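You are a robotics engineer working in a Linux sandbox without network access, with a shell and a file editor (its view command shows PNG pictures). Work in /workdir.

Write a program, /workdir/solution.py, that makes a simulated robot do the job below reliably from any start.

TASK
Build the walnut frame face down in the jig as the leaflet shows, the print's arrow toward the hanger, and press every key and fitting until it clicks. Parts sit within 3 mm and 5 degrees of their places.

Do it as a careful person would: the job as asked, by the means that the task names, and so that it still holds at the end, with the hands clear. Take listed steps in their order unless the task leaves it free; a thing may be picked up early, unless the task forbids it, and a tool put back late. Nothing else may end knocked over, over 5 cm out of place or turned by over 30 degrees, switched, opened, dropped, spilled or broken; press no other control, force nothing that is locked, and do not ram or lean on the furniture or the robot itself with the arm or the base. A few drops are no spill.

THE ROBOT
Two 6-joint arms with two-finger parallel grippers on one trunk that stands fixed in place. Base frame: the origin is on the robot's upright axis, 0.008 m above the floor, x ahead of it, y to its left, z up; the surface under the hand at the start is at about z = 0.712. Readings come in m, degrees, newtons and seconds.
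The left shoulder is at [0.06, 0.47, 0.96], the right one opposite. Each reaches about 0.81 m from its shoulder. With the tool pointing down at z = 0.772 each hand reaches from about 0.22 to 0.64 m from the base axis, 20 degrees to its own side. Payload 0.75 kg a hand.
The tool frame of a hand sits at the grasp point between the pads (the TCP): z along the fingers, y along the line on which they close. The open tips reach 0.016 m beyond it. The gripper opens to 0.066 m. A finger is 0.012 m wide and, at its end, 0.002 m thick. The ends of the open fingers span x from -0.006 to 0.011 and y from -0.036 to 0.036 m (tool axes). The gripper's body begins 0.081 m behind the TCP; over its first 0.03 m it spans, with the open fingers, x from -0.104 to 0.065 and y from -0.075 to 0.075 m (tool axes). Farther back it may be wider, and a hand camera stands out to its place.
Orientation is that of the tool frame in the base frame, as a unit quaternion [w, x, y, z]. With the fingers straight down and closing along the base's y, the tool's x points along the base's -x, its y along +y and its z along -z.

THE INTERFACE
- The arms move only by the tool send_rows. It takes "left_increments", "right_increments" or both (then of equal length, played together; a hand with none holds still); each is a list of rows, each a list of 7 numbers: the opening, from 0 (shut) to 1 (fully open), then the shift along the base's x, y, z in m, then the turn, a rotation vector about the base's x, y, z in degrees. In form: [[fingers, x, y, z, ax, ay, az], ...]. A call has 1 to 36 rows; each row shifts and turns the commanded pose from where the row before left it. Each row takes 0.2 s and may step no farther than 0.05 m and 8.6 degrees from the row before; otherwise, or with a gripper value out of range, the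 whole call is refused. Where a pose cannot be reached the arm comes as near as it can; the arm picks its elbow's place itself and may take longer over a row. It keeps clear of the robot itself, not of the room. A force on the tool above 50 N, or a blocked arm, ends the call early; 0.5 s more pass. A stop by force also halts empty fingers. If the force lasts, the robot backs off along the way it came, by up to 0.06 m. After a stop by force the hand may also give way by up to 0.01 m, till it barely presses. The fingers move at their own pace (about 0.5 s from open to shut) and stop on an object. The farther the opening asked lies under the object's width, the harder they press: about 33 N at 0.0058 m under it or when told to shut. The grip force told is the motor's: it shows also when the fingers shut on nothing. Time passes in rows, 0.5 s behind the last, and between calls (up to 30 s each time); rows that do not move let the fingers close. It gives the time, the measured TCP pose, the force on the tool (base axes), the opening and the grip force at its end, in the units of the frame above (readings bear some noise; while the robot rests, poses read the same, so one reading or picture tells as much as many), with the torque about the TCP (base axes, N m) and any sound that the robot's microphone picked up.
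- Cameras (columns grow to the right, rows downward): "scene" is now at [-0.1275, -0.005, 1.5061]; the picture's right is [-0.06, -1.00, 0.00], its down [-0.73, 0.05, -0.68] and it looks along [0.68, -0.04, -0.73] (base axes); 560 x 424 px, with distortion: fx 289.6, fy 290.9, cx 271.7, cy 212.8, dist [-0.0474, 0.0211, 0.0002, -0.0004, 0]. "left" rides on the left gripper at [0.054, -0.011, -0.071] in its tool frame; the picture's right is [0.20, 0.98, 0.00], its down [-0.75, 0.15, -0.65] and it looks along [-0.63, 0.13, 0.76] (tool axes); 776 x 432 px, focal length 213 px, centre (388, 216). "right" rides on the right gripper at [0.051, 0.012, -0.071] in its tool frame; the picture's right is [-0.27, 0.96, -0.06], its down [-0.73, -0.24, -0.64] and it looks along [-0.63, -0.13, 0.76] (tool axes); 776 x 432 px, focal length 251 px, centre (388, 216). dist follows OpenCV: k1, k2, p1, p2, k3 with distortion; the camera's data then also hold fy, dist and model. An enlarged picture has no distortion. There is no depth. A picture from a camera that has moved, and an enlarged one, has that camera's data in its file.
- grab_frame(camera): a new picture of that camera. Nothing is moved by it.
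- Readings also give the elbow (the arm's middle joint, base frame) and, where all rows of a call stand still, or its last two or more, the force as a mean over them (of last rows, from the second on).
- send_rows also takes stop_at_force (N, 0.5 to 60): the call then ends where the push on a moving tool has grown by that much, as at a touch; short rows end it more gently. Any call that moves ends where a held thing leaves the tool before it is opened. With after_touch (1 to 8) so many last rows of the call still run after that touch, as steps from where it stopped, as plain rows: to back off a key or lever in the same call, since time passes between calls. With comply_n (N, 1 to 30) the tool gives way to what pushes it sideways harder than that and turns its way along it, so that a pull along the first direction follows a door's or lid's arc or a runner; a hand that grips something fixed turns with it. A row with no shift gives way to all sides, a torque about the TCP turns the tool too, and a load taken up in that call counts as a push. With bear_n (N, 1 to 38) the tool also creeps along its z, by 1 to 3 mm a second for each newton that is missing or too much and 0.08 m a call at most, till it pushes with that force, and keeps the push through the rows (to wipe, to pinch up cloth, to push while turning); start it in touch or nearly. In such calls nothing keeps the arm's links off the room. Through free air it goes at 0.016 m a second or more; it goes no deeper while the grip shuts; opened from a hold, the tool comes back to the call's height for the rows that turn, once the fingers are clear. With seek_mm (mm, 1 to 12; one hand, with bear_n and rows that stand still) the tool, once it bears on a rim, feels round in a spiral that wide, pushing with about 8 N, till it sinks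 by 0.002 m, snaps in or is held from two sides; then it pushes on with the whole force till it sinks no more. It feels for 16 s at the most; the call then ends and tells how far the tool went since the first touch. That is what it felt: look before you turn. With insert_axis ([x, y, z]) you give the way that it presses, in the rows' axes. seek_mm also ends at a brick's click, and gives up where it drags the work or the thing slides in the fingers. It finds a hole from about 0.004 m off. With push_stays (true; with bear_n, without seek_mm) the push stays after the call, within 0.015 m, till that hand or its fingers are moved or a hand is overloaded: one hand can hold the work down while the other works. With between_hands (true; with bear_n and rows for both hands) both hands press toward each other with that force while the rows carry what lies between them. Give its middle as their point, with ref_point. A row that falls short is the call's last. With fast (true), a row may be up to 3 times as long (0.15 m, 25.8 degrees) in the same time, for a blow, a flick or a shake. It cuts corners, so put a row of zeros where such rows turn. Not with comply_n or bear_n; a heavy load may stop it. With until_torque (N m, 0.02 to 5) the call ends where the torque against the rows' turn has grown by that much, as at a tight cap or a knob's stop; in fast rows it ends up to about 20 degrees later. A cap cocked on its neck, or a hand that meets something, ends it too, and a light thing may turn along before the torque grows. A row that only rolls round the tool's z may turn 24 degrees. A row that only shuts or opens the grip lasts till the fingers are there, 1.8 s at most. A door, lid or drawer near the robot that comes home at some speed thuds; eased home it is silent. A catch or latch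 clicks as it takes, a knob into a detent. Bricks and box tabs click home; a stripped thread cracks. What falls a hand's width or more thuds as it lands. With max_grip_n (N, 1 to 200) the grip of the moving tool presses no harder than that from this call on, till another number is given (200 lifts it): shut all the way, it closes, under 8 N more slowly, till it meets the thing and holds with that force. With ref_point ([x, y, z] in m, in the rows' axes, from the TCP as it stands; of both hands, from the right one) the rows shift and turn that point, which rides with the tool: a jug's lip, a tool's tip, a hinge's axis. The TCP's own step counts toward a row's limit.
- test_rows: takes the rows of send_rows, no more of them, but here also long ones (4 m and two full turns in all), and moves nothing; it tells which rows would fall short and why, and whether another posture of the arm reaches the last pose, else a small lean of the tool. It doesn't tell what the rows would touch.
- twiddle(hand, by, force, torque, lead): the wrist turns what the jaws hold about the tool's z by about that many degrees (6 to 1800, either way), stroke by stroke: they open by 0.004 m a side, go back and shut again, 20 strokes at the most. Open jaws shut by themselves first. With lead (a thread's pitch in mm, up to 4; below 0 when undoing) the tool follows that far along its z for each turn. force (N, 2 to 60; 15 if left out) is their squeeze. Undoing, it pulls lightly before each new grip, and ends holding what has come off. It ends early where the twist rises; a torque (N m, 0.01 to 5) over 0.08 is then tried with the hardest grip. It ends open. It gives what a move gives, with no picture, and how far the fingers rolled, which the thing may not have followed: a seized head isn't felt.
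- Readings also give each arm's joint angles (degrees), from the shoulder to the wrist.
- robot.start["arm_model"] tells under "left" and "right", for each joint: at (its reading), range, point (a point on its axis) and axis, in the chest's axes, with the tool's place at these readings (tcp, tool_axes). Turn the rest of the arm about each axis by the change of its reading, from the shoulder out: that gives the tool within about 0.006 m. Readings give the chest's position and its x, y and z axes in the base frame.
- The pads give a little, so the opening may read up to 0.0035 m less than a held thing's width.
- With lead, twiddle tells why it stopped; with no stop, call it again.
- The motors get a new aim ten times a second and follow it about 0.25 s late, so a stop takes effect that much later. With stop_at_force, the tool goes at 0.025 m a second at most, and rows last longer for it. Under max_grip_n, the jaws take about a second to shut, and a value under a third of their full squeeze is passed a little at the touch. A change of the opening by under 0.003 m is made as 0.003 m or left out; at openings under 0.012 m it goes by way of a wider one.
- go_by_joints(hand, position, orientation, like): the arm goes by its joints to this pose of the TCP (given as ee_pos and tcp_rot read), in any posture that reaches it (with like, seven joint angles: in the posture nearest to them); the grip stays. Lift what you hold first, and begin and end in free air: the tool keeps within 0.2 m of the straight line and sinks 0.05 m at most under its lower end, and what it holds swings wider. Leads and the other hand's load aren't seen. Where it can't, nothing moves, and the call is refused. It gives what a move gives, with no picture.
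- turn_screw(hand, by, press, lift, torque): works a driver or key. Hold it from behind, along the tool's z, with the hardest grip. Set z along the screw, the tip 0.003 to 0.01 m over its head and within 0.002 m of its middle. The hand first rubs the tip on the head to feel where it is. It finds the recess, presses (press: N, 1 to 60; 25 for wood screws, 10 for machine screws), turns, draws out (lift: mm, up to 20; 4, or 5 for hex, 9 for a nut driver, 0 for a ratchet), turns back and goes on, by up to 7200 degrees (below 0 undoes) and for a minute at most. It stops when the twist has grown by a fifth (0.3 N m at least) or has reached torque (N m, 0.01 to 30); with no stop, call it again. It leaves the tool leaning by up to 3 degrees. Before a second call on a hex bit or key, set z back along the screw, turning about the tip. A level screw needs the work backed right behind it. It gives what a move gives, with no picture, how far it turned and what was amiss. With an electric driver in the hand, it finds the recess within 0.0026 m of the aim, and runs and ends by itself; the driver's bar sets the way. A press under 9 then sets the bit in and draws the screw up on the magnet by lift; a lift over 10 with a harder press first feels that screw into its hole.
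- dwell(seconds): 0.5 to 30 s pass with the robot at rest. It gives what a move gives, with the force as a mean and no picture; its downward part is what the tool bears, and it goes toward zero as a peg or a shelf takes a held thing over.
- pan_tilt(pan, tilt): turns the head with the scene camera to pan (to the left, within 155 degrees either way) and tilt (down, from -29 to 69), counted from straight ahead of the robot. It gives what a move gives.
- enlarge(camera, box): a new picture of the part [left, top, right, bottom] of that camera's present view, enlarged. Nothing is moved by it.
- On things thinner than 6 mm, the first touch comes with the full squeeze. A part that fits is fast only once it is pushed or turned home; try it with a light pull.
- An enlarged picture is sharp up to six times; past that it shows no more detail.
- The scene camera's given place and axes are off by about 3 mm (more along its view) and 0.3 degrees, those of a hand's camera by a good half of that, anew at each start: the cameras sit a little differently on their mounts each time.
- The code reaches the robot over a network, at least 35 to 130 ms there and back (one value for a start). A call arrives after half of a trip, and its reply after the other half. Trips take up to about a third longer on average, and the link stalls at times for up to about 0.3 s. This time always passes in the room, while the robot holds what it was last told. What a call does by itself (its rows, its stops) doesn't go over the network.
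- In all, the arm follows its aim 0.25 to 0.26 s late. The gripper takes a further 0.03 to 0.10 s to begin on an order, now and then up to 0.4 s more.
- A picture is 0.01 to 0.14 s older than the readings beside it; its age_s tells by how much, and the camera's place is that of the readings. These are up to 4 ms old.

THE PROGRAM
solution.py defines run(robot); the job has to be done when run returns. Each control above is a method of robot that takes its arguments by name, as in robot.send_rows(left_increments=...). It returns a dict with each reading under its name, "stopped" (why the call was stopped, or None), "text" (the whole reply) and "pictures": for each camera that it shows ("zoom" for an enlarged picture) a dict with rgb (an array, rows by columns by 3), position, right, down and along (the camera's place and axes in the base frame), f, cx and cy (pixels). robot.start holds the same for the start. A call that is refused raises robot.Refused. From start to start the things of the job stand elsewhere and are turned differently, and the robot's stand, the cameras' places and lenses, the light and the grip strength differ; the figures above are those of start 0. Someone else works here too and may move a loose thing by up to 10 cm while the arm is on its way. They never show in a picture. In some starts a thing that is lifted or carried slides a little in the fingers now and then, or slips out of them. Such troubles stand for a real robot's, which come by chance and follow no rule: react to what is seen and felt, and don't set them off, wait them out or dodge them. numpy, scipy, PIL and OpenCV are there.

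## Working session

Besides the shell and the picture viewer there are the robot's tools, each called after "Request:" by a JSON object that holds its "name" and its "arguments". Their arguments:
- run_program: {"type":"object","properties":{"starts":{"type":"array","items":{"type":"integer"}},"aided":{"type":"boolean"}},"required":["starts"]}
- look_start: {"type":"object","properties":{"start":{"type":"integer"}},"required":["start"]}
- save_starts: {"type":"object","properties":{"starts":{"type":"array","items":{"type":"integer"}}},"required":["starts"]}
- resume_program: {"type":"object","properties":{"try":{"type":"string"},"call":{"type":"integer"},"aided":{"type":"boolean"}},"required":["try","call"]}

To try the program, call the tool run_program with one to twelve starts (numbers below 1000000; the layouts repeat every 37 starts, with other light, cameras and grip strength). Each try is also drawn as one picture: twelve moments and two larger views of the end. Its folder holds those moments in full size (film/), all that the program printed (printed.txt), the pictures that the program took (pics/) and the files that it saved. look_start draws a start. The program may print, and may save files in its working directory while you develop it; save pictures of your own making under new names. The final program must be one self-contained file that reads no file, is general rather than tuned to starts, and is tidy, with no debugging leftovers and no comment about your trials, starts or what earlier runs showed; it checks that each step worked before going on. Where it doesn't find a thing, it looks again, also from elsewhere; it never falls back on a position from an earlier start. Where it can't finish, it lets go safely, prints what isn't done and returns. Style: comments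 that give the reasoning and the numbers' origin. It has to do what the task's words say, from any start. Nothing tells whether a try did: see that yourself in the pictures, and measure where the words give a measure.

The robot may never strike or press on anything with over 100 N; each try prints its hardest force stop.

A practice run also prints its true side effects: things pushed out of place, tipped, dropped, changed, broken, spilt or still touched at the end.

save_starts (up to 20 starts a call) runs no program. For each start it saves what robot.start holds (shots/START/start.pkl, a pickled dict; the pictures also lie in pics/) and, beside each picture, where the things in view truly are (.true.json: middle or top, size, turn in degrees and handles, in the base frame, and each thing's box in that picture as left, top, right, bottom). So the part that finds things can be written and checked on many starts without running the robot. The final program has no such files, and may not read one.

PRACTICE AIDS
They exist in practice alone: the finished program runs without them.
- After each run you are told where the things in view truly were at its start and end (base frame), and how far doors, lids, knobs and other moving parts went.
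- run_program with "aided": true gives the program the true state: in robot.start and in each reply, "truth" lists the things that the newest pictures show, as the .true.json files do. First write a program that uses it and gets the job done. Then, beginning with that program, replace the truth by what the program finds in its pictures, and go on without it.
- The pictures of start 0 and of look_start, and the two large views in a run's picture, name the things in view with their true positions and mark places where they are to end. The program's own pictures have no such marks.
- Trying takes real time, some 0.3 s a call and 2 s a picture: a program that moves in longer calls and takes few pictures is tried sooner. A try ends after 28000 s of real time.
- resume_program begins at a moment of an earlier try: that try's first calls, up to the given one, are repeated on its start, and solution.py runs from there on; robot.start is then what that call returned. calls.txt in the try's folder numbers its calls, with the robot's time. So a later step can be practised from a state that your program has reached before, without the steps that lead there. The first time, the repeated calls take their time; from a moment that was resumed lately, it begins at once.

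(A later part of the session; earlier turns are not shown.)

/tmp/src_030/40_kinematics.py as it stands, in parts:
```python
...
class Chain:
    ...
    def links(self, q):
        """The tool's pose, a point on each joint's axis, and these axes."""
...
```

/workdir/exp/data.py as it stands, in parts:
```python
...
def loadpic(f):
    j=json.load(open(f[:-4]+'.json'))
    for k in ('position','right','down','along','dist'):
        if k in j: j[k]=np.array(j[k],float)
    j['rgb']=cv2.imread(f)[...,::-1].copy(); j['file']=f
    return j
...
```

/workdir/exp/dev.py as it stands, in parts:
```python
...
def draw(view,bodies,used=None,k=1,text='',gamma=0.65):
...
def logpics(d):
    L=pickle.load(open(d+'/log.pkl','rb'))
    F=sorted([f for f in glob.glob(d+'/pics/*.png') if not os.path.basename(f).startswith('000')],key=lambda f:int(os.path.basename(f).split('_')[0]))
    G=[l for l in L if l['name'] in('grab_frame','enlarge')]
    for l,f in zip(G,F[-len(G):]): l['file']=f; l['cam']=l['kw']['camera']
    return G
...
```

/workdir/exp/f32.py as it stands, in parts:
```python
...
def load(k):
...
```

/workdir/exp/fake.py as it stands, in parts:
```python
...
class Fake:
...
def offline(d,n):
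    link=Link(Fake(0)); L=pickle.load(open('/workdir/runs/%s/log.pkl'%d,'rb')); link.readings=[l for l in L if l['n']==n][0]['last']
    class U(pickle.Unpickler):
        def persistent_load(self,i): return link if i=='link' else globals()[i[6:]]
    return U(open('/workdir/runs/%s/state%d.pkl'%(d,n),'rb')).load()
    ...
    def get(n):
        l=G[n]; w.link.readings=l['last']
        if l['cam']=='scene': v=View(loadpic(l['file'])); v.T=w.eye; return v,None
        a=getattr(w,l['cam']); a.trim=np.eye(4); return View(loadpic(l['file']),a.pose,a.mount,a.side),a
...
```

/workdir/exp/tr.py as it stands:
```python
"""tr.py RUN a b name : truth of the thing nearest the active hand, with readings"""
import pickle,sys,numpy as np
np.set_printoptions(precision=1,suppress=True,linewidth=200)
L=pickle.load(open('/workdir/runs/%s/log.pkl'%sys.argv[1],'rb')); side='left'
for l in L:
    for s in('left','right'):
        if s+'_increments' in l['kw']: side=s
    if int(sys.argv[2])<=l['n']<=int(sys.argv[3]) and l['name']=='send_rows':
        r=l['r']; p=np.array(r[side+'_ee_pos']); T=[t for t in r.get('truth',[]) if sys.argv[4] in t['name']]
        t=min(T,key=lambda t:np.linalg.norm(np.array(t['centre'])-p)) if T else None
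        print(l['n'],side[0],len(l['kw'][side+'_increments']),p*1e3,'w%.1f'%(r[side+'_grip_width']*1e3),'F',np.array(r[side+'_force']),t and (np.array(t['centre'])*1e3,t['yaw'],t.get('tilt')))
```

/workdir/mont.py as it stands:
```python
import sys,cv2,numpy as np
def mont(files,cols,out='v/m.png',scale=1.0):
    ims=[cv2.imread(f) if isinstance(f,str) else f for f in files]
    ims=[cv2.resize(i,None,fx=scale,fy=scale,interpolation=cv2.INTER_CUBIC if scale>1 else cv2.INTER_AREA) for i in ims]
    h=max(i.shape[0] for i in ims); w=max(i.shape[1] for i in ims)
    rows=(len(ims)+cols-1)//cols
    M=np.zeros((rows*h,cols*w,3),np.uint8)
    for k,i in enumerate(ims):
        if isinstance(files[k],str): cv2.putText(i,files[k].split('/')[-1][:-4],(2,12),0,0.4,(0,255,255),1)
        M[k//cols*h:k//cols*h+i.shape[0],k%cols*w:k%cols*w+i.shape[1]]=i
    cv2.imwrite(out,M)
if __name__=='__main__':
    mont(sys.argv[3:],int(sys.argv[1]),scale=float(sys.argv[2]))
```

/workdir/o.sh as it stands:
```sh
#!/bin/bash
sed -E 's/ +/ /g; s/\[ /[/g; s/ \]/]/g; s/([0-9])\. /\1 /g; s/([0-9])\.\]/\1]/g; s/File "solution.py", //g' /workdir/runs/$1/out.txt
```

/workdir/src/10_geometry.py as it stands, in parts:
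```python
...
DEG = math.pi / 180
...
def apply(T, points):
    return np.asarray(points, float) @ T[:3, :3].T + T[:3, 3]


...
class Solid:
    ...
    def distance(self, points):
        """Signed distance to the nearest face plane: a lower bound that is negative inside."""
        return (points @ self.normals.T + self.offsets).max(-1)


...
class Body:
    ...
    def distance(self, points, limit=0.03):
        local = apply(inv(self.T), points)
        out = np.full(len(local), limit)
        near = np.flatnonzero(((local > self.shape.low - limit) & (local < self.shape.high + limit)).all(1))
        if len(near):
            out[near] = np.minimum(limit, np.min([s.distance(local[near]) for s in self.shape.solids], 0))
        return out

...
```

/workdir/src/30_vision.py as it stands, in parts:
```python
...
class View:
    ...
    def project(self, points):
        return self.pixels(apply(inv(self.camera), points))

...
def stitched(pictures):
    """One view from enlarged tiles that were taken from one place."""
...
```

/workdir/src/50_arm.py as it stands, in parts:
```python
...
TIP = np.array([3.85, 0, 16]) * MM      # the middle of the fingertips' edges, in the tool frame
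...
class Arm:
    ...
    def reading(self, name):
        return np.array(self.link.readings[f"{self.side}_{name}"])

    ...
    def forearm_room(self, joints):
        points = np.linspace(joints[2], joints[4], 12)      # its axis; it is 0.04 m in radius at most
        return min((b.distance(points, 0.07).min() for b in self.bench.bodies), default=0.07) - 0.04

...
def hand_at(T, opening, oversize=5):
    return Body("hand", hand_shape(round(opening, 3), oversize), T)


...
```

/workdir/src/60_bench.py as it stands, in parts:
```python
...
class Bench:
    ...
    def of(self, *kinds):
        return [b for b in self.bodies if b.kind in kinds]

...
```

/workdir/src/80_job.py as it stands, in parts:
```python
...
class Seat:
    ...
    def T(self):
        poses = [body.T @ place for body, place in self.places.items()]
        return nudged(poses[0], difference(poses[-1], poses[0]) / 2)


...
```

```bash
cd /workdir && python3 mont.py 2 0.8 runs/033_start37/s0113_009.jpg runs/033_start37/s0117_010.jpg runs/033_start37/s0121_011.jpg runs/033_start37/s0125_012.jpg; python3 exp/tr.py 033_start37 108 126 "long m" | cut -c1-200; ./o.sh 033_start45 | sed -n '/STEP 0/,/^\[109/p' | grep -v saved | cut -c1-170 | tail -14; grep -h "LAID\|inward" runs/033_start{94,98,93,96,95,80,83,39,40,44}/out.txt | cut -c1-80 | sed -E 's/ +/ /g' | awk '{printf "%s | ", $0} NR%4==0{print ""}' | sed -E 's/\[[0-9]+ [0-9]+s\]//g' | cut -c1-200
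```

```text
108 l 3 [503.  422.4 737. ] w31.3 F [0.7 0.6 1.5] (array([466., 415., 728.]), 16.0, 0)
109 l 22 [543.7  29.7 777.5] w31.3 F [ 0.6 -0.5  1.7] (array([540., -17., 772.]), 92.0, 16)
111 l 2 [545.4  31.6 770.5] w31.3 F [-8.5  7.3  0.7] (array([542., -15., 765.]), 92.0, 16)
112 l 3 [548.3  29.2 756.3] w31.3 F [-5.8  5.   3.8] (array([545., -18., 751.]), 92.0, 16)
114 l 2 [551.2  29.1 756.4] w31.3 F [-9.9  6.7  2.9] (array([548., -18., 751.]), 92.0, 16)
115 l 3 [552.   30.3 756.1] w42.4 F [-2.7  1.3  1.4] (array([547., -17., 747.]), 91.0, 0)
116 l 6 [553.6  29.3 804.9] w42.4 F [ 4.6 -3.6 -3. ] (array([547., -17., 747.]), 91.0, 0)
118 l 4 [552.   29.9 823.8] w42.4 F [-1.5  2.  -3.1] (array([547., -17., 747.]), 91.0, 0)
119 l 30 [ 257.6  572.  1015.2] w65.9 F [0.5 0.6 2.5] (array([472., 160., 728.]), 2.0, 0)
120 r 32 [513.8 -17.8 773.8] w0.0 F [0.2 0.5 2. ] (array([547., -17., 747.]), 91.0, 0)
122 r 3 [513.5 -15.7 746.5] w0.0 F [-6.2 -6.4  2.3] (array([547., -17., 747.]), 91.0, 0)
123 r 9 [533.4 -15.7 746.7] w0.0 F [ 8.   6.6 -2. ] (array([563., -17., 747.]), 92.0, 0)
124 r 5 [532.  -17.3 791.2] w0.0 F [-1.2 -0.7 -3.7] (array([563., -17., 747.]), 92.0, 0)
126 r 3 [531.4 -18.  812.1] w0.0 F [ 0.5  0.2 -2.4] (array([563., -17., 747.]), 92.0, 0)
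[882 1558s] IN 0 [0.86 1 1.5 -0.34 0.57 -0.03] [0 -2.3 5.3]
[885 1567s] look r [-0 1.1 -0.2 0 0.1 -0] jig 1.00/15 | hanger* 0.69/93 [0.2 -0 -0.4 0 -0.2 0.1] | backing 1.00/55 [-0 -0.4 -0]
[885 1567s] IN 1.5 [0.32 -1.27 -3.78 -1.27 0.42 -0.46] [-1.6 -2.2 3.8]
[889 1573s] look r [0.1 -0.3 0.5 -0.1 0.1 -0] jig 0.93/61 | hanger 0.71/119 [-0.7 -0.4 0] | backing 0.79/61 [-0.4 -0.6 -0]
[889 1573s] DROPPED [-0.29 -0.27 -0.51 -0.97 0.9 0.04]
[889 1573s] STEP 33 pressing the hangers
[893 1577s] look r [-0.1 1 -0.2 -0 -0 0] jig 0.84/19 | hanger 1.00/130 [0.4 0.1 -0.5] | backing 1.00/95 [-0.3 0.1 -0.1]
[895 1578s] lower 1 [0.6 -1 -1.2 -0.1 -0.2 -0.3] [1.7 1.3 1.6]
[896 1580s] PRESS 3 [0.23 -0.9 -0.45 -0.36 0.43 0.01] [4.4 4.2 12.8]
[897 1583s] >> None snap
[897 1583s] PRESS 10 [0.43 -1.08 0.67 -0.44 0.67 0] [2.8 1.6 18.4]
[901 1587s] look r [0.1 0.3 0 -0 -0 -0.1] jig 0.88/16 | hanger 1.00/128 [-0.2 0.1 -0.4] | backing 1.00/95 [-0 0 0]
[901 1587s] HOME [-0.35 0.21 -1] 2.0537844825342413
[903 1591s] ALL DONE clicks 11
 inward [-0.86 -0.27] |  LAID [ 0.5 -0.7 0. 0. 0. -0.15] |  inward [-0.79 -0.07] |  LAID [-0.52 -0.8 0. 0. 0. -0.18] | 
 inward [0.72 1.46] |  LAID [ 0.28 1.06 0. 0. 0. -0.24] |  inward [0.33 0.61] |  LAID [-0.15 -0.45 0. 0. 0. -0.09] | 
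 inward [ 9.98 12.04] |  inward [-1.11 -0.46] |  LAID [ 0.79 0.43 0. 0. 0. -0.16] |  inward [-0.44 -0.56] | 
 LAID [-0.49 0.54 0. 0. 0. 0.03] |  inward [ 0.24 -0.49] |  LAID [-0.25 -0.12 0. 0. 0. 0.23] |  inward [0.54 0.54] | 
 LAID [ 0.04 -0.54 0. 0. 0. 0. ] |  inward [24.55 17.12] |  inward [-1.35 -0.63] |  LAID [ 0.98 0.29 0. 0. 0. -0.18] | 
 inward [-0.75 -0.8 ] |  LAID [-0.79 0.43 0. 0. 0. 0.01] |  inward [ 0.94 -0.18] |  LAID [0.1 0.38 0. 0. 0. 0.36] | 
 inward [-0.12 0.69] |  LAID [ 0.27 -0.27 0. 0. 0. -0.26] |  inward [-0.42 0.19] |  LAID [ 0.12 -0.03 0. 0. 0. -0.16] | 
 inward [0.2 0.69] |  LAID [ 0.46 -0.15 0. 0. 0. -0.13] |  inward [-0.75 -0.72] |  LAID [ 0.08 -0.73 0. 0. 0. -0.01] | 
 inward [-0.1 -0.38] |  LAID [-0.06 0.23 0. 0. 0. 0.1 ] |  inward [0.82 0.68] |  LAID [-0.76 0.15 0. 0. 0. 0.04] | 
 inward [ 1.22 -0.29] |  LAID [ 0.48 -0.75 0. 0. 0. 0.39] |  inward [ 0.46 -0.28] |  LAID [0.41 0.1 0. 0. 0. 0.25] | 
 inward [0.74 0.91] |  LAID [ 0.43 -0.82 0. 0. 0. -0.06] |  inward [1.82 2.9 ] |  inward [-1.23 -1.32] | 
 LAID [1.21 0.7 0. 0. 0. 0.02] |  inward [0.85 1.07] |  LAID [ 1.05 -0.82 0. 0. 0. -0.05] |  inward [0.46 0.39] | 
 LAID [0.73 0.5 0. 0. 0. 0.02] |  inward [-0.37 0.77] |  LAID [ 0.11 -0.19 0. 0. 0. -0.35] |  inward [3.05 4.08] | 
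 inward [-0.12 -0.76] |  LAID [0.35 0.87 0. 0. 0. 0.17] |  inward [1.88 2.14] |  inward [-0.27 -0.33] | 
 LAID [-0.31 0.12 0. 0. 0. 0.02] |  inward [ 1.15 -0.32] |  LAID [0.18 0.44 0. 0. 0. 0.51] |  inward [0.11 0.97] | 
 LAID [-0.42 -0.59 0. 0. 0. -0.3 ] |  inward [1.71 1.14] |  inward [-0.49 -0.9 ] |  LAID [ 0.8 -0.84 0. 0. 0. 0.11] | 
 inward [-0.2 1.42] |  LAID [ 0.61 0. 0. 0. 0. -0.43] |  inward [-0.73 -0.65] |  LAID [ 0.3 -0.65 0. 0. 0. -0.03] | 
 inward [0.43 0.48] |  LAID [ 0.1 -0.45 0. 0. 0. -0.02] |  inward [-0.62 -0.04] |  LAID [ 0.37 0.46 0. 0. 0. -0.14] | 
 inward [0.11 0.35] |  LAID [ 0.19 -0.48 0. 0. 0. -0.06] |  inward [-0.01 0.6 ] |  LAID [ 0.43 0.26 0. 0. 0. -0.2 ] | 
 inward [-0.92 0.51] |  LAID [ 0.07 0.2 0. 0. 0. -0.46] |  inward [-0.58 -0.46] |  LAID [ 0.53 -0.25 0. 0. 0. -0.03] | 
 inward [1.42 0.04] |  LAID [0.72 0.32 0. 0. 0. 0.34] |  inward [-0.38 -0.59] |  LAID [ 0.49 -0.47 0. 0. 0. 0.07] | 
 inward [1.44 1.48] |  LAID [ 0.19 -1.45 0. 0. 0. -0.01] | 
```

View /workdir/v/m.png

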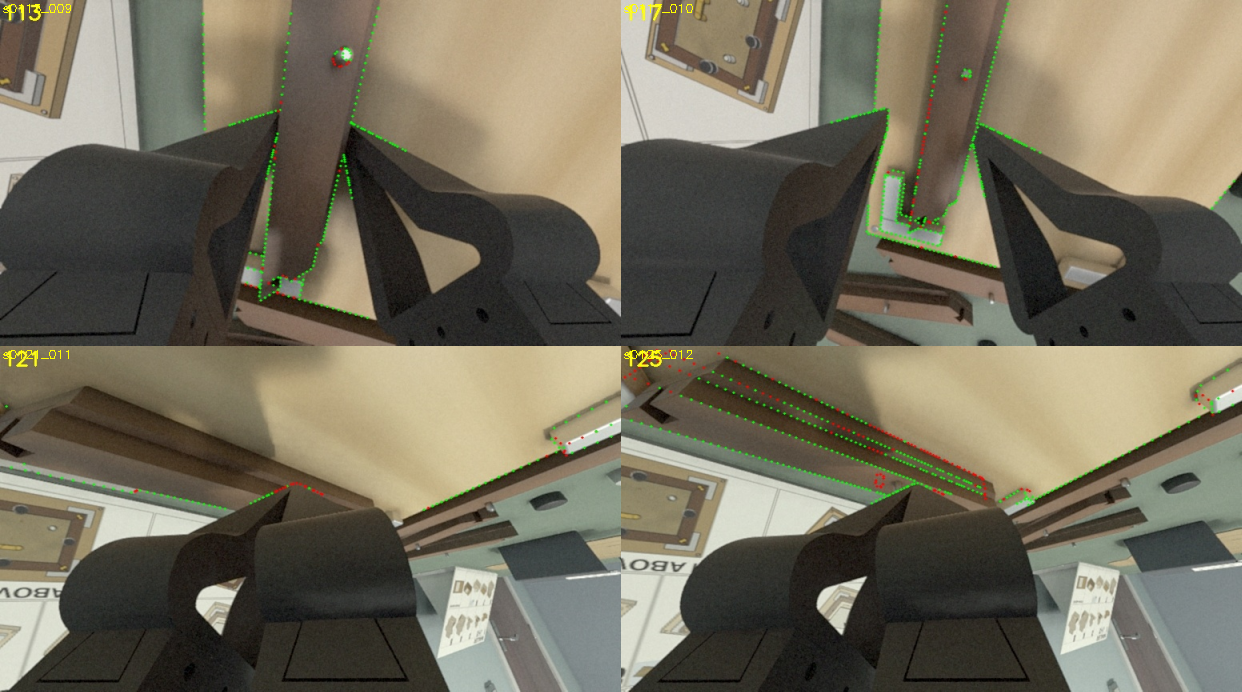

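```bash
cd /workdir && sed -n '/^class Edges/,$p' src/30_vision.py
```

```text
class Edges:
    """The edge points of one body that should show in a view, among the other bodies."""

    def __init__(self, view, body, bodies, spacing=3.0):
        self.view, self.body = view, body
        T = view.outer(body) @ body.T
        X = apply(T, body.shape.points)
        uv = view.pixels(X)
        index = np.flatnonzero((X[:, 2] > 0.02) & view.inside(uv, 4))
        X, uv = X[index], uv[index]
        step = view.pixels(X + 1e-4 * body.shape.directions[index] @ T[:3, :3].T) - uv
        normal = unit(step)[:, ::-1] * (1, -1)
        solid = [b for b in bodies if b is body or b.kind != "pane"]      # the pane hides nothing
        keep = np.flatnonzero(view.cast(solid, uv)[0] > X[:, 2] - 0.4 * MM)
        index, X, uv, normal = index[keep], X[keep], uv[keep], normal[keep]
        # What lies just beside each point, and a little farther out, tells what kind of edge it is.
        beside = uv + np.array([-3, -0.2, 0.2, 3])[:, None, None] * normal
        depth, material, facing = view.cast(solid, beside.reshape(-1, 2))
        depth, material, facing = depth.reshape(4, -1), material.reshape(4, -1), facing.reshape(4, -1, 3)
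        alike = (facing[:-1] * facing[1:]).sum(-1)
        border = material[1] != material[2]
        crease = (alike[1] < 0.85) & (alike[0] > 0.9) & (alike[2] > 0.9)
        blind = (material == UNKNOWN) | ((material == FINGER) & (body.kind != "fingers"))
        keep = np.flatnonzero((border | (crease & (body.kind not in ("fingers", "pane")))) & ~blind.any(0))
        cell = np.floor(uv[keep] / spacing) @ (1, 4096)
        keep = keep[np.unique(cell, return_index=True)[1]]
        self.index, self.X, self.uv, self.normal = index[keep], X[keep], uv[keep], normal[keep]
        self.border = border[keep]
        self.step = LOOKS[material[2, keep]] - LOOKS[material[1, keep]]
        self.step[(material[1:3, keep] == GLASS).any(0)] *= 0.55     # it only tints what lies behind it

    def __len__(self):
        return len(self.index)

    def measure(self, reach, count=4):
        """Along each normal, find the likeliest few edges: their offsets (pixels) and merits (0 to 1)."""
        r = int(reach) + 4
        along = self.normal[:, ::-1] * (1, -1)
        grid = self.uv[:, None] + np.arange(-r, r + 1)[:, None] * self.normal[:, None]
        profile = np.mean([self.view.sample(grid + k * along[:, None]) for k in (-2, -1, 0, 1, 2)], 0)
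        change = profile[:, 2:] - profile[:, :-2]
        grey = change.mean(-1, keepdims=True)
        slope = np.sqrt(grey[..., 0] ** 2 + 2 * ((change - grey) ** 2).sum(-1))
        before, peak, after = slope[:, 1:-3], slope[:, 2:-2], slope[:, 3:-1]
        # A contrast of a fifth counts as half a sure edge; grain gives about a twentieth.
        contrast = peak / (profile[:, 3:-3].mean(-1) + 25)
        merit = contrast ** 2 / (contrast ** 2 + 0.12 ** 2) * ((peak >= before) & (peak > after))
        looks = opponent(profile)
        seen = (looks[:, 6:] + looks[:, 5:-1] - looks[:, 1:-5] - looks[:, :-6]) / 2
        size = (self.step ** 2).sum(1)[:, None]
        agrees = (seen * self.step[:, None]).sum(-1) / np.maximum(size, 1e-6)
        merit *= np.where(size > 0.02, np.clip(0.15 + agrees / 0.45, 0.03, 1), 0.7)
        best = np.argsort(-merit, 1)[:, :count]
        before, peak, after, self.merit = (np.take_along_axis(a, best, 1) for a in (before, peak, after, merit))
        self.offset = best - (r - 3) + np.clip((after - before) / np.maximum(4 * peak - 2 * before - 2 * after, 1e-6), -.5, .5)

    def support(self, within=1.2):
        """For each point, how surely the picture has an edge there."""
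        return (self.merit * (np.abs(self.offset) < within + 0.25 * MM * self.view.f / self.X[:, 2:])).max(1)

    def gradient(self):
        """Pixels along the normal for each metre that a point moves, in camera axes."""
        X, n = self.X, self.normal
        return self.view.f / X[:, 2:] * np.c_[n, -(n * X[:, :2]).sum(1) / X[:, 2]]

    def jacobian(self, outer, T):
        """Pixels along the normal for a twist of pose T, which is given in the frame `outer`."""
        g = self.gradient() @ outer[:3, :3]
        return np.c_[g, np.cross(apply(inv(outer), self.X) - T[:3, 3], g)]


def spread(xy=0.0, z=0.0, tilt=0.0, yaw=0.0):
    """Standard deviations of a pose, given in mm and degrees, as columns of twists."""
    return np.diag([xy * MM, xy * MM, z * MM, tilt * DEG, tilt * DEG, yaw * DEG])


def fit(views, bodies, used, free, reaches=(12, 4)):
    """Move the free things until the used bodies' edges match the views.

    free lists (things, spread): bodies or views that move together, and how far they may be off.
    Returns, for each used body, the share of its edge points found in the pictures and their number.
    """
    start = [[thing.T.copy() for thing in things] for things, _ in free]
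    cuts = np.cumsum([0] + [s.shape[1] for _, s in free])
    z = np.zeros(cuts[-1])
    found = {body: [np.zeros(0)] for body in used}
    for reach in reaches:
        sets = [e for e in (Edges(v, b, bodies) for v in views for b in used) if len(e)]
        if not sets:
            break
        blocks = []
        for e in sets:
            e.measure(reach)
            J = np.zeros((len(e), len(z)))
            for k, (things, basis) in enumerate(free):
                rides = e.body.hand is not None and e.body.hand == e.view.hand
                sign = (e.body in things) - (e.view in things and not rides)
                if sign:
                    J[:, cuts[k]:cuts[k + 1]] = sign * e.jacobian(e.view.outer(e.body), things[0].T) @ basis
            blocks.append(J)
        J = np.concatenate(blocks)
        offset, merit = np.concatenate([e.offset for e in sets]), np.concatenate([e.merit for e in sets])
        # An edge is good to a third of a pixel and the model to 0.15 mm. Neighbouring points share
        # these errors, so that a body counts for about 25 independent points at most.
        noise = np.concatenate([np.hypot(0.35, 0.15 * MM * e.view.f / e.X[:, 2]) for e in sets])
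        share = np.concatenate([np.full(len(e), 1 / (3 + len(e) / 25)) for e in sets])
        z0 = z.copy()
        for width in np.geomspace(reach * 0.7, 0.7, 14):
            sigma = np.hypot(width, noise)[:, None]
            w = merit * np.exp(-0.5 * ((offset - (J @ (z - z0))[:, None]) / sigma) ** 2)
            total = w.sum(1)
            aim = (w * offset).sum(1) / (total + 1e-12) + J @ z0
            w = total / (total + 0.25) * share / (noise ** 2 + (0.2 * width) ** 2)
            z = np.linalg.solve((J.T * w) @ J + np.eye(len(z)), (J.T * w) @ aim)
        fit.information = (J.T * w) @ J + np.eye(len(z))
        for k, (things, basis) in enumerate(free):
            move = nudged(start[k][0], basis @ z[cuts[k]:cuts[k + 1]]) @ inv(start[k][0])
            for thing, T in zip(things, start[k]):
                thing.T = move @ T
        found = {body: [np.zeros(0)] for body in used}
        for e, block in zip(sets, blocks):
            e.offset = e.offset - (block @ (z - z0))[:, None]
            found[e.body].append(e.support() > 0.3)
    found = {body: np.concatenate(f) for body, f in found.items()}
    return {body: (f.sum() / max(len(f), 1), len(f)) for body, f in found.items()}


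def slide(view, sets, reach, coarse=2):
    """The pixel shift, up to reach, at which these edge points match best, and that match (0 to 1)."""
    if getattr(view, "coarse", None) != coarse:
        small = cv2.resize(view.rgb, None, fx=1 / coarse, fy=1 / coarse, interpolation=cv2.INTER_AREA)
        looks = cv2.GaussianBlur(opponent(small), (0, 0), 1.0)
        view.coarse = coarse
        view.slopes = np.dstack([cv2.Sobel(looks, -1, 1, 0), cv2.Sobel(looks, -1, 0, 1)]) * (3.2 / 8)
    uv, normal, step = (np.concatenate([getattr(e, a) for e in sets]) for a in ("uv", "normal", "step"))
    size = (step ** 2).sum(1)
    some = np.flatnonzero(size > 0.02)
    if len(some) < 8:
        return np.zeros(2), 0.0
    some = some[::len(some) // 120 + 1]
    r = int(reach / coarse) + 1
    padded = np.pad(view.slopes, ((r, r + 1), (r, r + 1), (0, 0)))
    score = np.zeros((2 * r + 1, 2 * r + 1), np.float32)
    for i in some:
        u, v = np.round((uv[i] + 0.5) / coarse - 0.5).astype(int)
        weights = (np.outer(normal[i], step[i]).ravel() / size[i]).astype(np.float32)
        score += np.clip(padded[v:v + 2 * r + 1, u:u + 2 * r + 1] @ weights, -0.2, 0.5)
    v, u = np.unravel_index(score.argmax(), score.shape)
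    return (np.array([u, v]) - r) * float(coarse), float(score.max()) / len(some) / 0.5


def standout(view, body, bodies, reach=0.0):
    """How well the colours part a body's outline from a band of 1 to 4 mm around it (0 to 1), at the best pixel shift
    up to reach (m). Returns that shift and the score."""
    X = apply(view.outer(body) @ body.T, body.shape.centre)
    cell, half = body.shape.radius / 18, body.shape.radius + 5 * MM + reach
    steps = np.arange(-half, half, cell) * view.f / X[2]
    uv = view.pixels(X) + np.dstack(np.meshgrid(steps, steps))
    own = view.cast([body], uv.reshape(-1, 2))[0].reshape(uv.shape[:2])
    rest = view.cast([b for b in bodies if b is not body and b.kind != "pane"], uv.reshape(-1, 2))
    depth, material = rest[0].reshape(own.shape), rest[1].reshape(own.shape)
    away = cv2.distanceTransform((own == 9).astype(np.uint8), cv2.DIST_L2, 3) * cell
    # Where something known has the same colour, the picture says nothing about this body.
    telling = view.inside(uv) & (material != body.shape.solids[0].material)
    inside = telling & (own < depth)
    band = telling & (away > MM) & (away < 4 * MM + cell) & ~np.isin(material, (FINGER, UNKNOWN))
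    if min(inside.sum(), 2 * band.sum()) < 0.3 * (own < 9).sum():
        return np.zeros(2), 0.0
    # Fisher's direction, so that shading and shadows, which vary within each side, count for little.
    looks = cv2.blur(opponent(view.sample(uv)), (3, 3))
    scatter = np.cov(looks[inside].T) + np.cov(looks[band].T) + 0.015 ** 2 * np.eye(3)
    value = looks @ np.linalg.solve(scatter, looks[inside].mean(0) - looks[band].mean(0))
    template, r = np.float32(inside / inside.sum() - band / band.sum()), int(reach / cell)
    cuts = np.linspace(np.median(value[band]), np.quantile(value[inside], 0.7), 14)
    scores = np.max([cv2.matchTemplate(np.pad(np.float32(value > cut), r), template, cv2.TM_CCORR) for cut in cuts], 0)
    return (np.unravel_index(scores.argmax(), scores.shape)[::-1] - np.array(r)) * cell * view.f / X[2], float(scores.max())


def aim_camera(view, bodies, used, reach, rolls=(0,), scales=(1,)):
    """A coarse search for the camera's own error: all shifts, at some rolls and distances."""
    T0, best = view.T, (-1, view.T)
    eye, focus = view.camera[:3, 3], np.mean([b.middle for b in used], 0)
    for roll, scale in itertools.product(rolls, scales):
        view.T = shift(focus + (eye - focus) * scale) @ turn(unit(focus - eye) * roll * DEG) @ shift(-eye) @ T0
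        sets = [Edges(view, b, bodies, 6) for b in used]
        move, score = slide(view, sets, reach)
        if score > best[0] and sum(map(len, sets)):
            mean = np.concatenate([e.uv for e in sets]).mean(0)
            a, b = unit(view.rays([mean + move, mean]))
            best = score, view.camera @ turn(np.cross(a, b)) @ inv(view.mount)
    view.T = best[1]
    return best[0]


def camera_pose(picture):
    return pose(orthonormal(np.c_[picture["right"], picture["down"], picture["along"]]), picture["position"])


def read_pose(reply, side):
    w, *v = reply[side + "_tcp_rot"]
    return pose(rot(2 * math.atan2(norm(v), w) * unit(v)), reply[side + "_ee_pos"])



def stitched(pictures):
    """One view from enlarged tiles that were taken from one place."""
    f = pictures[0]["f"]
    corners = np.array([(np.array(c) - (p["cx"], p["cy"])) * f / p["f"]
                        for p in pictures for c in ((0, 0), p["rgb"].shape[1::-1])])
    origin, size = corners.min(0), tuple(np.ptp(corners, axis=0).astype(int).tolist())
    rgb = np.zeros((size[1], size[0], 3), np.uint8)
    for p in pictures:
        k = f / p["f"]
        M = np.c_[k * np.eye(2), k * (0.5 - np.array([p["cx"], p["cy"]])) - origin - 0.5]
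        covered = cv2.warpAffine(np.ones(p["rgb"].shape[:2], np.uint8), M, size, flags=cv2.INTER_NEAREST) > 0
        rgb[covered] = cv2.warpAffine(p["rgb"], M, size, flags=cv2.INTER_CUBIC, borderMode=cv2.BORDER_REPLICATE)[covered]
    return View(dict(pictures[0], rgb=rgb, cx=-origin[0], cy=-origin[1]))
```

```bash
cd /workdir && cat src/70_calibration.py; for s in 39 96 40; do echo "== $s"; ./o.sh 033_start$s | sed -n '1,/parts/p' | cut -c1-200 | head -30; done
```

```text
# ---------------------------------------------------------------------------------------------
# Calibration. The motors' readings are off by degrees, so each arm first looks at the jig from
# several postures; the errors that explain these pictures are then built into its chain.
# ---------------------------------------------------------------------------------------------

# Short of the jig's middle and above it (m); the tool's lean, roll and sway (degrees); the opening (m).
# The first ones keep well away, since the hand may still be 5 cm from where it is read.
POSTURES = [(0.06, 0.2, 5, 0, 0, 0.066), (0.1, 0.18, 10, -60, 0, 0.05), (0.22, 0.1, 5, 100, 0, 0.066),
            (0.03, 0.08, 20, 75, 20, 0.025), (-0.02, 0.09, 30, 150, 0, 0.04), (0.08, 0.06, 5, 0, 0, 0.03),
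            (0.03, 0.08, 20, -75, -20, 0.025), (0, 0.1, 25, -140, 0, 0.05), (0.2, 0.07, 0, -100, 0, 0.066)]
# How far each error of Chain.bent is expected to go.
LEEWAY = np.r_[np.radians([3, 1, 1, 4, 4, 4]), [12 * MM] * 3, [0.5 * DEG] * 3, [0.7 * MM] * 2, [0.5 * MM] * 3, [0.25 * DEG] * 3]


class Sighting:
    """One picture of the jig, and the tool's pose that it gives."""

    def __init__(self, arm):
        self.arm, self.q, self.view, self.fingers = arm, arm.joints, arm.look(), arm.riders()[0]

    def match(self, search=False):
        bench, view = self.arm.bench, self.view
        view.T, view.mount = self.arm.chain.tool(self.q), self.arm.mount
        bodies = bench.bodies + [self.fingers]
        if search:
            aim_camera(view, bodies, [bench.jig] + bench.of("long", "short"), 60, (-7, -3.5, 0, 3.5, 7), (0.92, 1, 1.08))
        free = spread(15, 15, 4, 4)
        share, count = fit([view], bodies, [bench.jig], [([view], free)], (12, 8, 5, 3) if search else (8, 4, 3))[bench.jig]
        self.good = share > 0.68 and count > 100
        # On top of the picture's own doubt, the gears' backlash leaves 0.6 mm and 0.15 degrees.
        doubt = free @ np.linalg.inv(fit.information) @ free + spread(0.6, 0.6, 0.15, 0.15) ** 2
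        self.weight = np.linalg.cholesky(np.linalg.inv(doubt)).T
        return self.good

    def scaled(self, factor):
        return shift((factor - 1) * (self.view.camera[:3, 3] - self.arm.bench.jig.T[:3, 3])) @ self.view.T


class Calibration:
    def __init__(self, bench, arms):
        self.bench, self.arms, self.sightings = bench, arms, []
        self.first_scale, self.errors = bench.scale, np.zeros((2, 20))

    def run(self):
        for arm in self.arms:
            for posture in POSTURES:
                self.sight(arm, *posture)
            arm.park()
            self.seat_camera(arm)
        for _ in range(2):
            for sighting in self.sightings:
                sighting.match()
            self.solve()
        for arm in self.arms:
            if sum(s.good for s in self.sightings if s.arm is arm) < 5:
                raise Trouble(f"the {arm.side} camera did not show the jig often enough")

    def sight(self, arm, short, height, lean, roll, sway, opening):
        middle = self.bench.jig.T[:3, 3]
        out = unit((middle - arm.shoulder) * (1, 1, 0))
        short = min(short, (middle - arm.shoulder) @ out - 0.3)
        T = arm.within_reach(pose(tool_axes(math.atan2(out[1], out[0]) / DEG, lean, roll, sway), middle - short * out + height * EZ))
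        while arm.room(arm.reach(T)) < 0.028:
            T = arm.within_reach(shift(0.02 * EZ) @ T)
        trusted = sum(s.good for s in self.sightings if s.arm is arm)
        if trusted < 2 and height < 0.15:
            T = arm.within_reach(shift(0.12 * EZ) @ T)
        arm.travel(T, opening)
        sighting = Sighting(arm)
        self.sightings.append(sighting)
        if (trusted > 2 and sighting.match()) or sighting.match(search=True):
            self.solve()

    def seat_camera(self, arm):
        """The fingers show where the camera truly sits on the hand."""
        offsets = []
        for s in self.sightings:
            if s.arm is arm:
                probe = Body("fingers", s.fingers.shape, np.eye(4), arm.side)
                if fit([s.view], [probe], [probe], [([probe], spread(2, 2))], (12, 6, 3))[probe][0] > 0.5:
                    offsets.append(probe.T[:3, 3])
        if not offsets:
            raise Trouble(f"the {arm.side} camera did not show the fingers")
        arm.mount = shift(-np.median(offsets, 0)) @ arm.mount

    def solve(self):
        """Both arms' errors and the kit's scale, which the arms' known lengths give."""
        good = [s for s in self.sightings if s.good]

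        def misfit(x):
            chains = {arm: arm.nominal.bent(e * LEEWAY) for arm, e in zip(self.arms, x[1:].reshape(2, 20))}
            factor = (1 + 0.015 * x[0]) * self.first_scale / self.bench.scale
            misses = np.array([s.weight @ difference(s.scaled(factor), chains[s.arm].tool(s.q)) for s in good])
            return np.r_[(misses / (1 + (norm(misses)[:, None] / 5) ** 2) ** 0.25).ravel(), x]     # wild ones count less

        x = least_squares(misfit, np.r_[(self.bench.scale / self.first_scale - 1) / 0.015, self.errors.ravel()],
                          diff_step=None, ftol=1e-4, max_nfev=15).x
        factor = (1 + 0.015 * x[0]) * self.first_scale / self.bench.scale
        for s in self.sightings:
            s.view.T = s.scaled(factor)
        self.bench.rescale(factor)
        self.errors = x[1:].reshape(2, 20)
        for arm, errors in zip(self.arms, self.errors):
            arm.chain = arm.nominal.bent(errors * LEEWAY)
== 39
[44 116s] TROUBLE the right arm was stopped: out of reach
[88 271s] TROUBLE the right arm was stopped: out of reach
[145 405s] MOVED hanger [392.99 -91.26 727.06] [383.03 -89.95 727.07]
[145 406s] MOVED key [289.66 -80.66 728.49] [277.12 -78.81 728.49]
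[145 406s] MOVED key [430.49 -322.92 728.49] [414.99 -323.96 728.49]
[145 410s] MOVED button [395.23 -226.25 727.51] [381.08 -226.62 727.5]
[145 412s] MOVED buffer [426.56 -201.17 728.25] [413.95 -202.61 728.25]
[145 412s] state saved 145
[145 412s] parts ['long', 'long', 'short', 'short', 'hanger', 'key', 'key', 'key', 'key', 'button', 'button', 'button', 'button', 'buffer', 'buffer'] 0.9500568000446239
== 96
[42 135s] TROUBLE the right arm was stopped: out of reach
[53 152s] TROUBLE the rack with its four sheets was not seen
[122 323s] found key [array([695.01, -225.83, 726.73])]
[165 386s] found button [array([196.01, 588.81, 725.82])]
[165 386s] state saved 165
[165 386s] parts ['long', 'long', 'short', 'short', 'hanger', 'key', 'key', 'key', 'button', 'button', 'button', 'buffer', 'buffer', 'key', 'button'] 0.9347983996884628
== 40
[15 68s] TROUBLE the left arm was stopped: out of reach
[95 261s] found button [array([696.12, -365.43, 726.01])]
[95 261s] state saved 95
[95 261s] parts ['long', 'long', 'short', 'short', 'hanger', 'key', 'key', 'key', 'key', 'button', 'button', 'button', 'buffer', 'buffer', 'button'] 0.9984110740890098
```

```bash
cd /workdir && python3 - <<'EOF'
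import pickle,numpy as np
np.set_printoptions(precision=3,suppress=True,linewidth=200)
for s,n in ((39,44),(39,88),(96,42),(40,15)):
    L=pickle.load(open(f'runs/033_start{s}/log.pkl','rb')); l=[x for x in L if x['n']==n][0]
    side='right' if 'right_increments' in l['kw'] else 'left'
    print(s,n,side,len(l['kw'][side+'_increments']),[t[:420] for t in l['r']['text'].splitlines() if 'reach' in t])
    print('  ',l['r'][side+'_ee_pos'],l['r'][side+'_joint angles'])
    p=[x for x in L if x['n']<n and x['name']=='send_rows'][-1]; print('  prev',p['r'][side+'_ee_pos'],p['r'][side+'_joint angles'])
EOF
```

```text
39 44 right 5 ['right hand out of reach, approached as far as the arm can: row 2 (row 2: joint 2 at its end (1 is at the shoulder); short by 0.008 m and 0.0 degrees)']
   [0.4236, 0.0388, 0.8563] [53.4, 67.4, 0.0, 16.1, 3.4, 88.6, 1.6]
  prev [0.4159, 0.0283, 0.8003] [53.4, 68.0, 0.0, 25.5, 3.3, 83.0, 1.5]
39 88 right 19 ['right hand out of reach, approached as far as the arm can: row 2 (row 2: the arm is stretched; short by 0.005 m and 0.0 degrees)']
   [0.4193, 0.031, 0.8749] [53.3, 66.2, 0.0, 14.9, 3.2, 92.8, 1.5]
  prev [0.4159, 0.0264, 0.8478] [53.3, 64.3, 0.0, 23.7, 3.2, 87.8, 1.6]
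96 42 right 26 ['right hand out of reach, approached as far as the arm can: row 23 (row 23: joint 2 at its end (1 is at the shoulder); short by 0.001 m and 5.0 degrees)']
   [0.3857, 0.0611, 0.8351] [57.1, 69.5, 0.0, 15.9, 4.2, 88.3, 6.0]
  prev [0.4297, 0.1195, 0.833] [57.2, 65.1, 0.0, 29.9, 2.8, 55.0, 150.8]
40 15 left 17 ['left hand out of reach, approached as far as the arm can: row 1 (row 1: the arm is stretched; short by 0.009 m and 1.0 degrees)']
   [0.4246, -0.0009, 0.9358] [52.3, 61.3, 0.0, 12.7, 0.0, 101.6, -0.3]
  prev [0.4244, -0.0008, 0.9326] [52.3, 60.9, 0.0, 14.0, 0.0, 101.0, -0.3]
```

```bash
cd /workdir && ./o.sh 033_start98 | sed -n '/^\[68[0-9]/,/^\[717/p' | cut -c1-190; ls runs/033_start98/s069*.jpg runs/033_start98/s071*; grep -h -o "out of reach[^\"]\{0,260\}" -r runs/029*/out.txt | sort | uniq | head -3 | cut -c1-300; cd exp; python3 - <<'EOF'
from fake import *
import glob
n=max(int(os.path.basename(f)[5:-4]) for f in glob.glob('/workdir/runs/033_start98/state*.pkl')); w=offline('033_start98',n); B=w.bench
d=B.of('dispenser'); print(n,d and (d[0].shape.low,d[0].shape.high)); print(np.degrees(w.left.chain.low),np.degrees(w.left.chain.high))
G=logpics('/workdir/runs/033_start98'); F=[l['file'] for l in G if l['cam']=='scene' and l['n']<14][1:]; print([l['n'] for l in G if 690<l['n']<716])
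v=stitched([loadpic(f) for f in F[:8]]); v.T=w.eye
im=draw(v,B.bodies,[B.jig]); 
for b in d:
    for p in v.project(apply(b.T,b.shape.points)): cv2.circle(im,tuple(p.astype(int)),2,(0,0,255),-1)
im=im[:,:im.shape[1]//2]; cv2.imwrite('/workdir/v/a.png',cv2.resize(im,(776,int(776*im.shape[0]/im.shape[1]))))
EOF
```

```text
[682 1177s] look l [0 0 0 0 0 0] jig 0.00/0
[691 1194s] found buffer [array([505.78, 411.55, 726.86])]
[691 1194s] AGAIN [(array([505.78, 411.55, 726.86]), 0.59645298680955)]
[691 1194s] NOT THERE 0.0
[691 1194s] take buffer left (0, -40, 0, 5) [506 412 727]
[693 1201s] look l [0 -0 -0.3 0 0 -0] jig 0.00/0 | buffer 0.76/82 [-0 0.1 0.1]
[698 1206s] >> stopped in row 3 (left hand): the force on the tool passed its limit at 50 N (the readings are from after the stop); the commanded pose is now the measured one None
[698 1206s] TROUBLE the left arm was stopped: stopped in row 3 (left hand): the force on the tool passed its limit at 50 N (the readings are from after the stop); the commanded pose is now t
[709 1216s] take buffer left (0, -34, 0, 5) [505 410 727]
[711 1220s] look l [0 -0 -0.5 0 0 -0] jig 0.00/0 | buffer 0.86/76 [-0 0.1 0.1]
[716 1225s] lower 4 [-3.2 0.1 -5.3 -0.2 1 0.2] [-12.6 -1.5 21.9]
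[716 1225s] TROUBLE the fingers did not get around the buffer
[727 1234s] take buffer left (0, -34, 0, 5) [505 411 727]
[729 1238s] look l [0 -0 -0.3 0 0 -0] jig 0.00/0 | buffer 0.80/82 [-0 0.1 0.1]
[734 1243s] lower 4 [-3.3 -1.3 -5.4 -1.1 1.1 1.4] [-1.8 0.6 17.3]
[734 1243s] TROUBLE the fingers did not get around the buffer
[745 1252s] take buffer left (0, -34, 0, 5) [505 410 727]
[747 1256s] look l [0 -0 -0.4 0 0 -0] jig 0.00/0 | buffer 0.79/80 [-0 0.1 0]
[752 1261s] lower 4 [-3.3 -0.3 -6.1 -0.6 1.1 0.9] [-8.1 -0.2 23]
[752 1261s] TROUBLE the fingers did not get around the buffer
[763 1270s] take buffer left (0, -34, 0, 5) [505 410 727]
[765 1275s] look l [0 -0 -0.5 0 0 0] jig 0.00/0 | buffer 0.82/80 [-0 0.1 -0.1]
[770 1279s] lower 4 [-4.6 -0.1 -6 -0.5 1.5 0.4] [-10.3 -2.5 21.1]
[770 1279s] TROUBLE the fingers did not get around the buffer
[781 1288s] take buffer left (0, -34, 0, 5) [505 411 727]
[783 1293s] look l [0 -0 -0.6 0 0 0] jig 0.00/0 | buffer 0.81/78 [-0 0.1 -0.2]
[788 1297s] lower 4 [-3.6 0.3 -6.2 -0.6 1.6 1] [-5.9 -1.3 19.7]
[788 1297s] TROUBLE the fingers did not get around the buffer
[791 1302s] line 1888, in insert line 1805, in fetch line 2425, in take line 1717, in take <run_path>.Trouble: the fingers did not get around the buffer
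runs/033_start98/s0691_181.jpg
runs/033_start98/s0693_182.jpg
runs/033_start98/s0711_183.jpg
674 (array([0.51, 0.49, 0.  ]), array([0.65, 0.6 , 0.09]))
[-175. -104.    2. -175. -105. -175.] [175.  70. 178. 175. 126. 175.]
[691, 693, 702, 703, 704, 705, 706, 707, 708, 709, 711]
```

View /workdir/v/a.png

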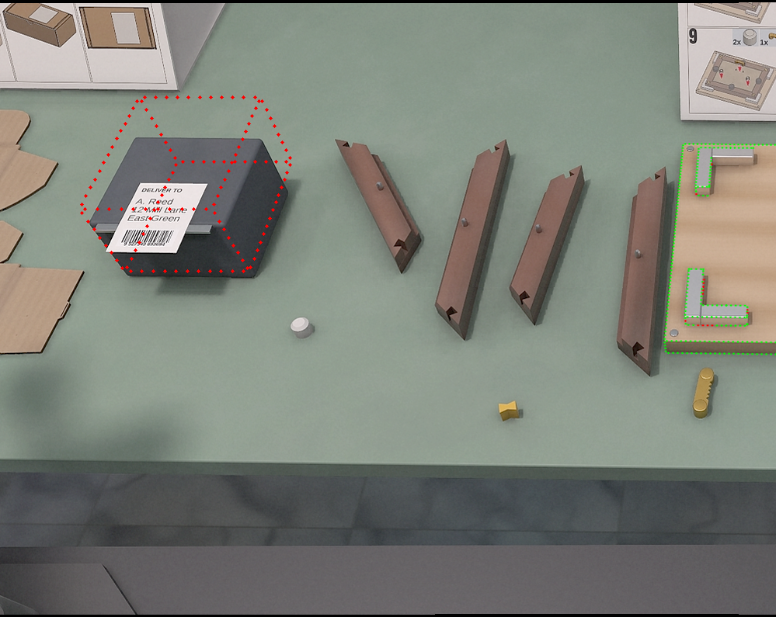

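```bash
cd /workdir && grep -n "def hand_shape" -B2 -A22 src/20_shapes.py; cd exp; python3 - <<'EOF'
from fake import *
w=offline('033_start98',674); B=w.bench; L={l['n']:l for l in pickle.load(open('/workdir/runs/033_start98/log.pkl','rb'))}
d=B.of('dispenser')[0]
for n in (694,695,696,697,698,712,713,714,716):
    w.link.readings=L[n]['last']; a=w.left; a.trim=np.eye(4); T=a.pose; h=hand_at(T,a.width,0)
    P=apply(T,h.shape.probes); i=d.distance(P).argmin()
    print(n,(apply(T,TIP)*1e3).round(),T[:3,2],T[:3,0],'gap %.0f'%(d.distance(P).min()*1e3),(P[i]*1e3).round(),(h.shape.probes[i]*1e3).round(),'fore %.0f'%(a.forearm_room(a.chain.links(a.joints)[1])*1e3),a.reading('force'),(a.joints/DEG).round())
print([(t['name'],t['centre'],t['size']) for l in L.values() for t in l['r'].get('truth',[]) if 'label' in t['name']][-3:], B.table)
print({t['name']:(t['centre'],t['size'],t['yaw']) for l in L.values() for t in l['r'].get('truth',[]) if 'label' in t['name']})
EOF
cd ..; python3 mont.py 2 0.8 runs/033_start98/s0691_181.jpg $(ls runs/033_start98/film/* | tail -4 | head -3)
```

```text
150-
151-@functools.lru_cache(maxsize=None)
152:def hand_shape(opening, oversize):
153-    """The whole hand in the tool frame: the fingers; and rail, camera, bracket and wrist, so many mm oversize."""
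154-    blocks = [np.r_[box((-21, 21), (-35, 35), (-111, -81)), box((-14, 14), (-75, 75), (-105, -81))],
155-              np.r_[box((47, 65), (-21, 21), (-87, -66)), box((20,), (-15, 15), (-107, -85))],
156-              np.r_[box((-104,), (-22, 22), (-120, -92)), box((-25,), (-22, 22), (-145, -109))],
157-              box((-26, 26), (-31, 31), (-210, -115))]
158-    blocks = [(b[:, None] + box(*[(-oversize, oversize)] * 3)).reshape(-1, 3) for b in blocks]
159-    return Shape(finger_shape(opening).solids + [Solid(b * MM, "unknown") for b in blocks], 5 * MM, 2 * MM)
694 [505. 409. 742.] [ 0.55 -0.32 -0.77] [ 0.66 -0.39  0.64] gap 13 [495. 472. 791.] [  4. -49. -48.] fore 30 [-3.9  0.8  1.2] [ -0.  31. 127. 123.  23.  26.]
695 [509. 410. 738.] [ 0.57 -0.32 -0.76] [ 0.65 -0.39  0.65] gap 10 [502. 475. 815.] [ 24. -53. -67.] fore 30 [-25.   -2.2  29. ] [ -0.  33. 127. 127.  24.  20.]
696 [509. 411. 737.] [ 0.57 -0.32 -0.76] [ 0.65 -0.4   0.65] gap 10 [502. 475. 814.] [ 24. -53. -67.] fore 30 [-26.8  -3.3  35.4] [ -0.  33. 126. 127.  24.  20.]
697 [510. 411. 737.] [ 0.57 -0.31 -0.76] [ 0.65 -0.39  0.65] gap 11 [503. 474. 814.] [ 24. -53. -67.] fore 30 [-29.1  -0.8  38.8] [ -0.  33. 126. 128.  24.  20.]
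698 [510. 410. 738.] [ 0.57 -0.32 -0.76] [ 0.65 -0.39  0.65] gap 11 [503. 474. 815.] [ 24. -53. -67.] fore 30 [-0.9 -0.5 -0.4] [ -0.  33. 126. 127.  24.  21.]
712 [505. 410. 742.] [ 0.48 -0.27 -0.84] [ 0.72 -0.42  0.55] gap 13 [495. 472. 793.] [ -1. -49. -48.] fore 30 [-3.2  0.9  2.3] [  1.  30. 124. 102.  16.  48.]
713 [508. 410. 731.] [ 0.49 -0.28 -0.83] [ 0.72 -0.42  0.56] gap 9 [499. 501. 813.] [  6. -75. -81.] fore 30 [-14.7  -3.8  18. ] [  1.  32. 123. 109.  16.  40.]
714 [509. 410. 731.] [ 0.49 -0.28 -0.83] [ 0.72 -0.41  0.56] gap 8 [500. 502. 813.] [  6. -75. -81.] fore 30 [-18.5  -3.8  20.7] [  1.  32. 123. 111.  17.  40.]
716 [508. 410. 731.] [ 0.49 -0.28 -0.83] [ 0.71 -0.42  0.56] gap 8 [500. 501. 813.] [  6. -75. -81.] fore 30 [-12.6  -1.5  21.9] [  1.  32. 123. 111.  17.  39.]
[('label', [0.504, 0.529, 0.797], [0.06, 0.08, 0.0]), ('label', [0.504, 0.529, 0.797], [0.06, 0.08, 0.0]), ('label', [0.504, 0.529, 0.797], [0.06, 0.08, 0.0])] 0.7200203988033175
{'label feeder': ([0.547, 0.529, 0.759], [0.12, 0.118, 0.075], -91.0), 'label': ([0.504, 0.529, 0.797], [0.06, 0.08, 0.0], -91.0)}
```

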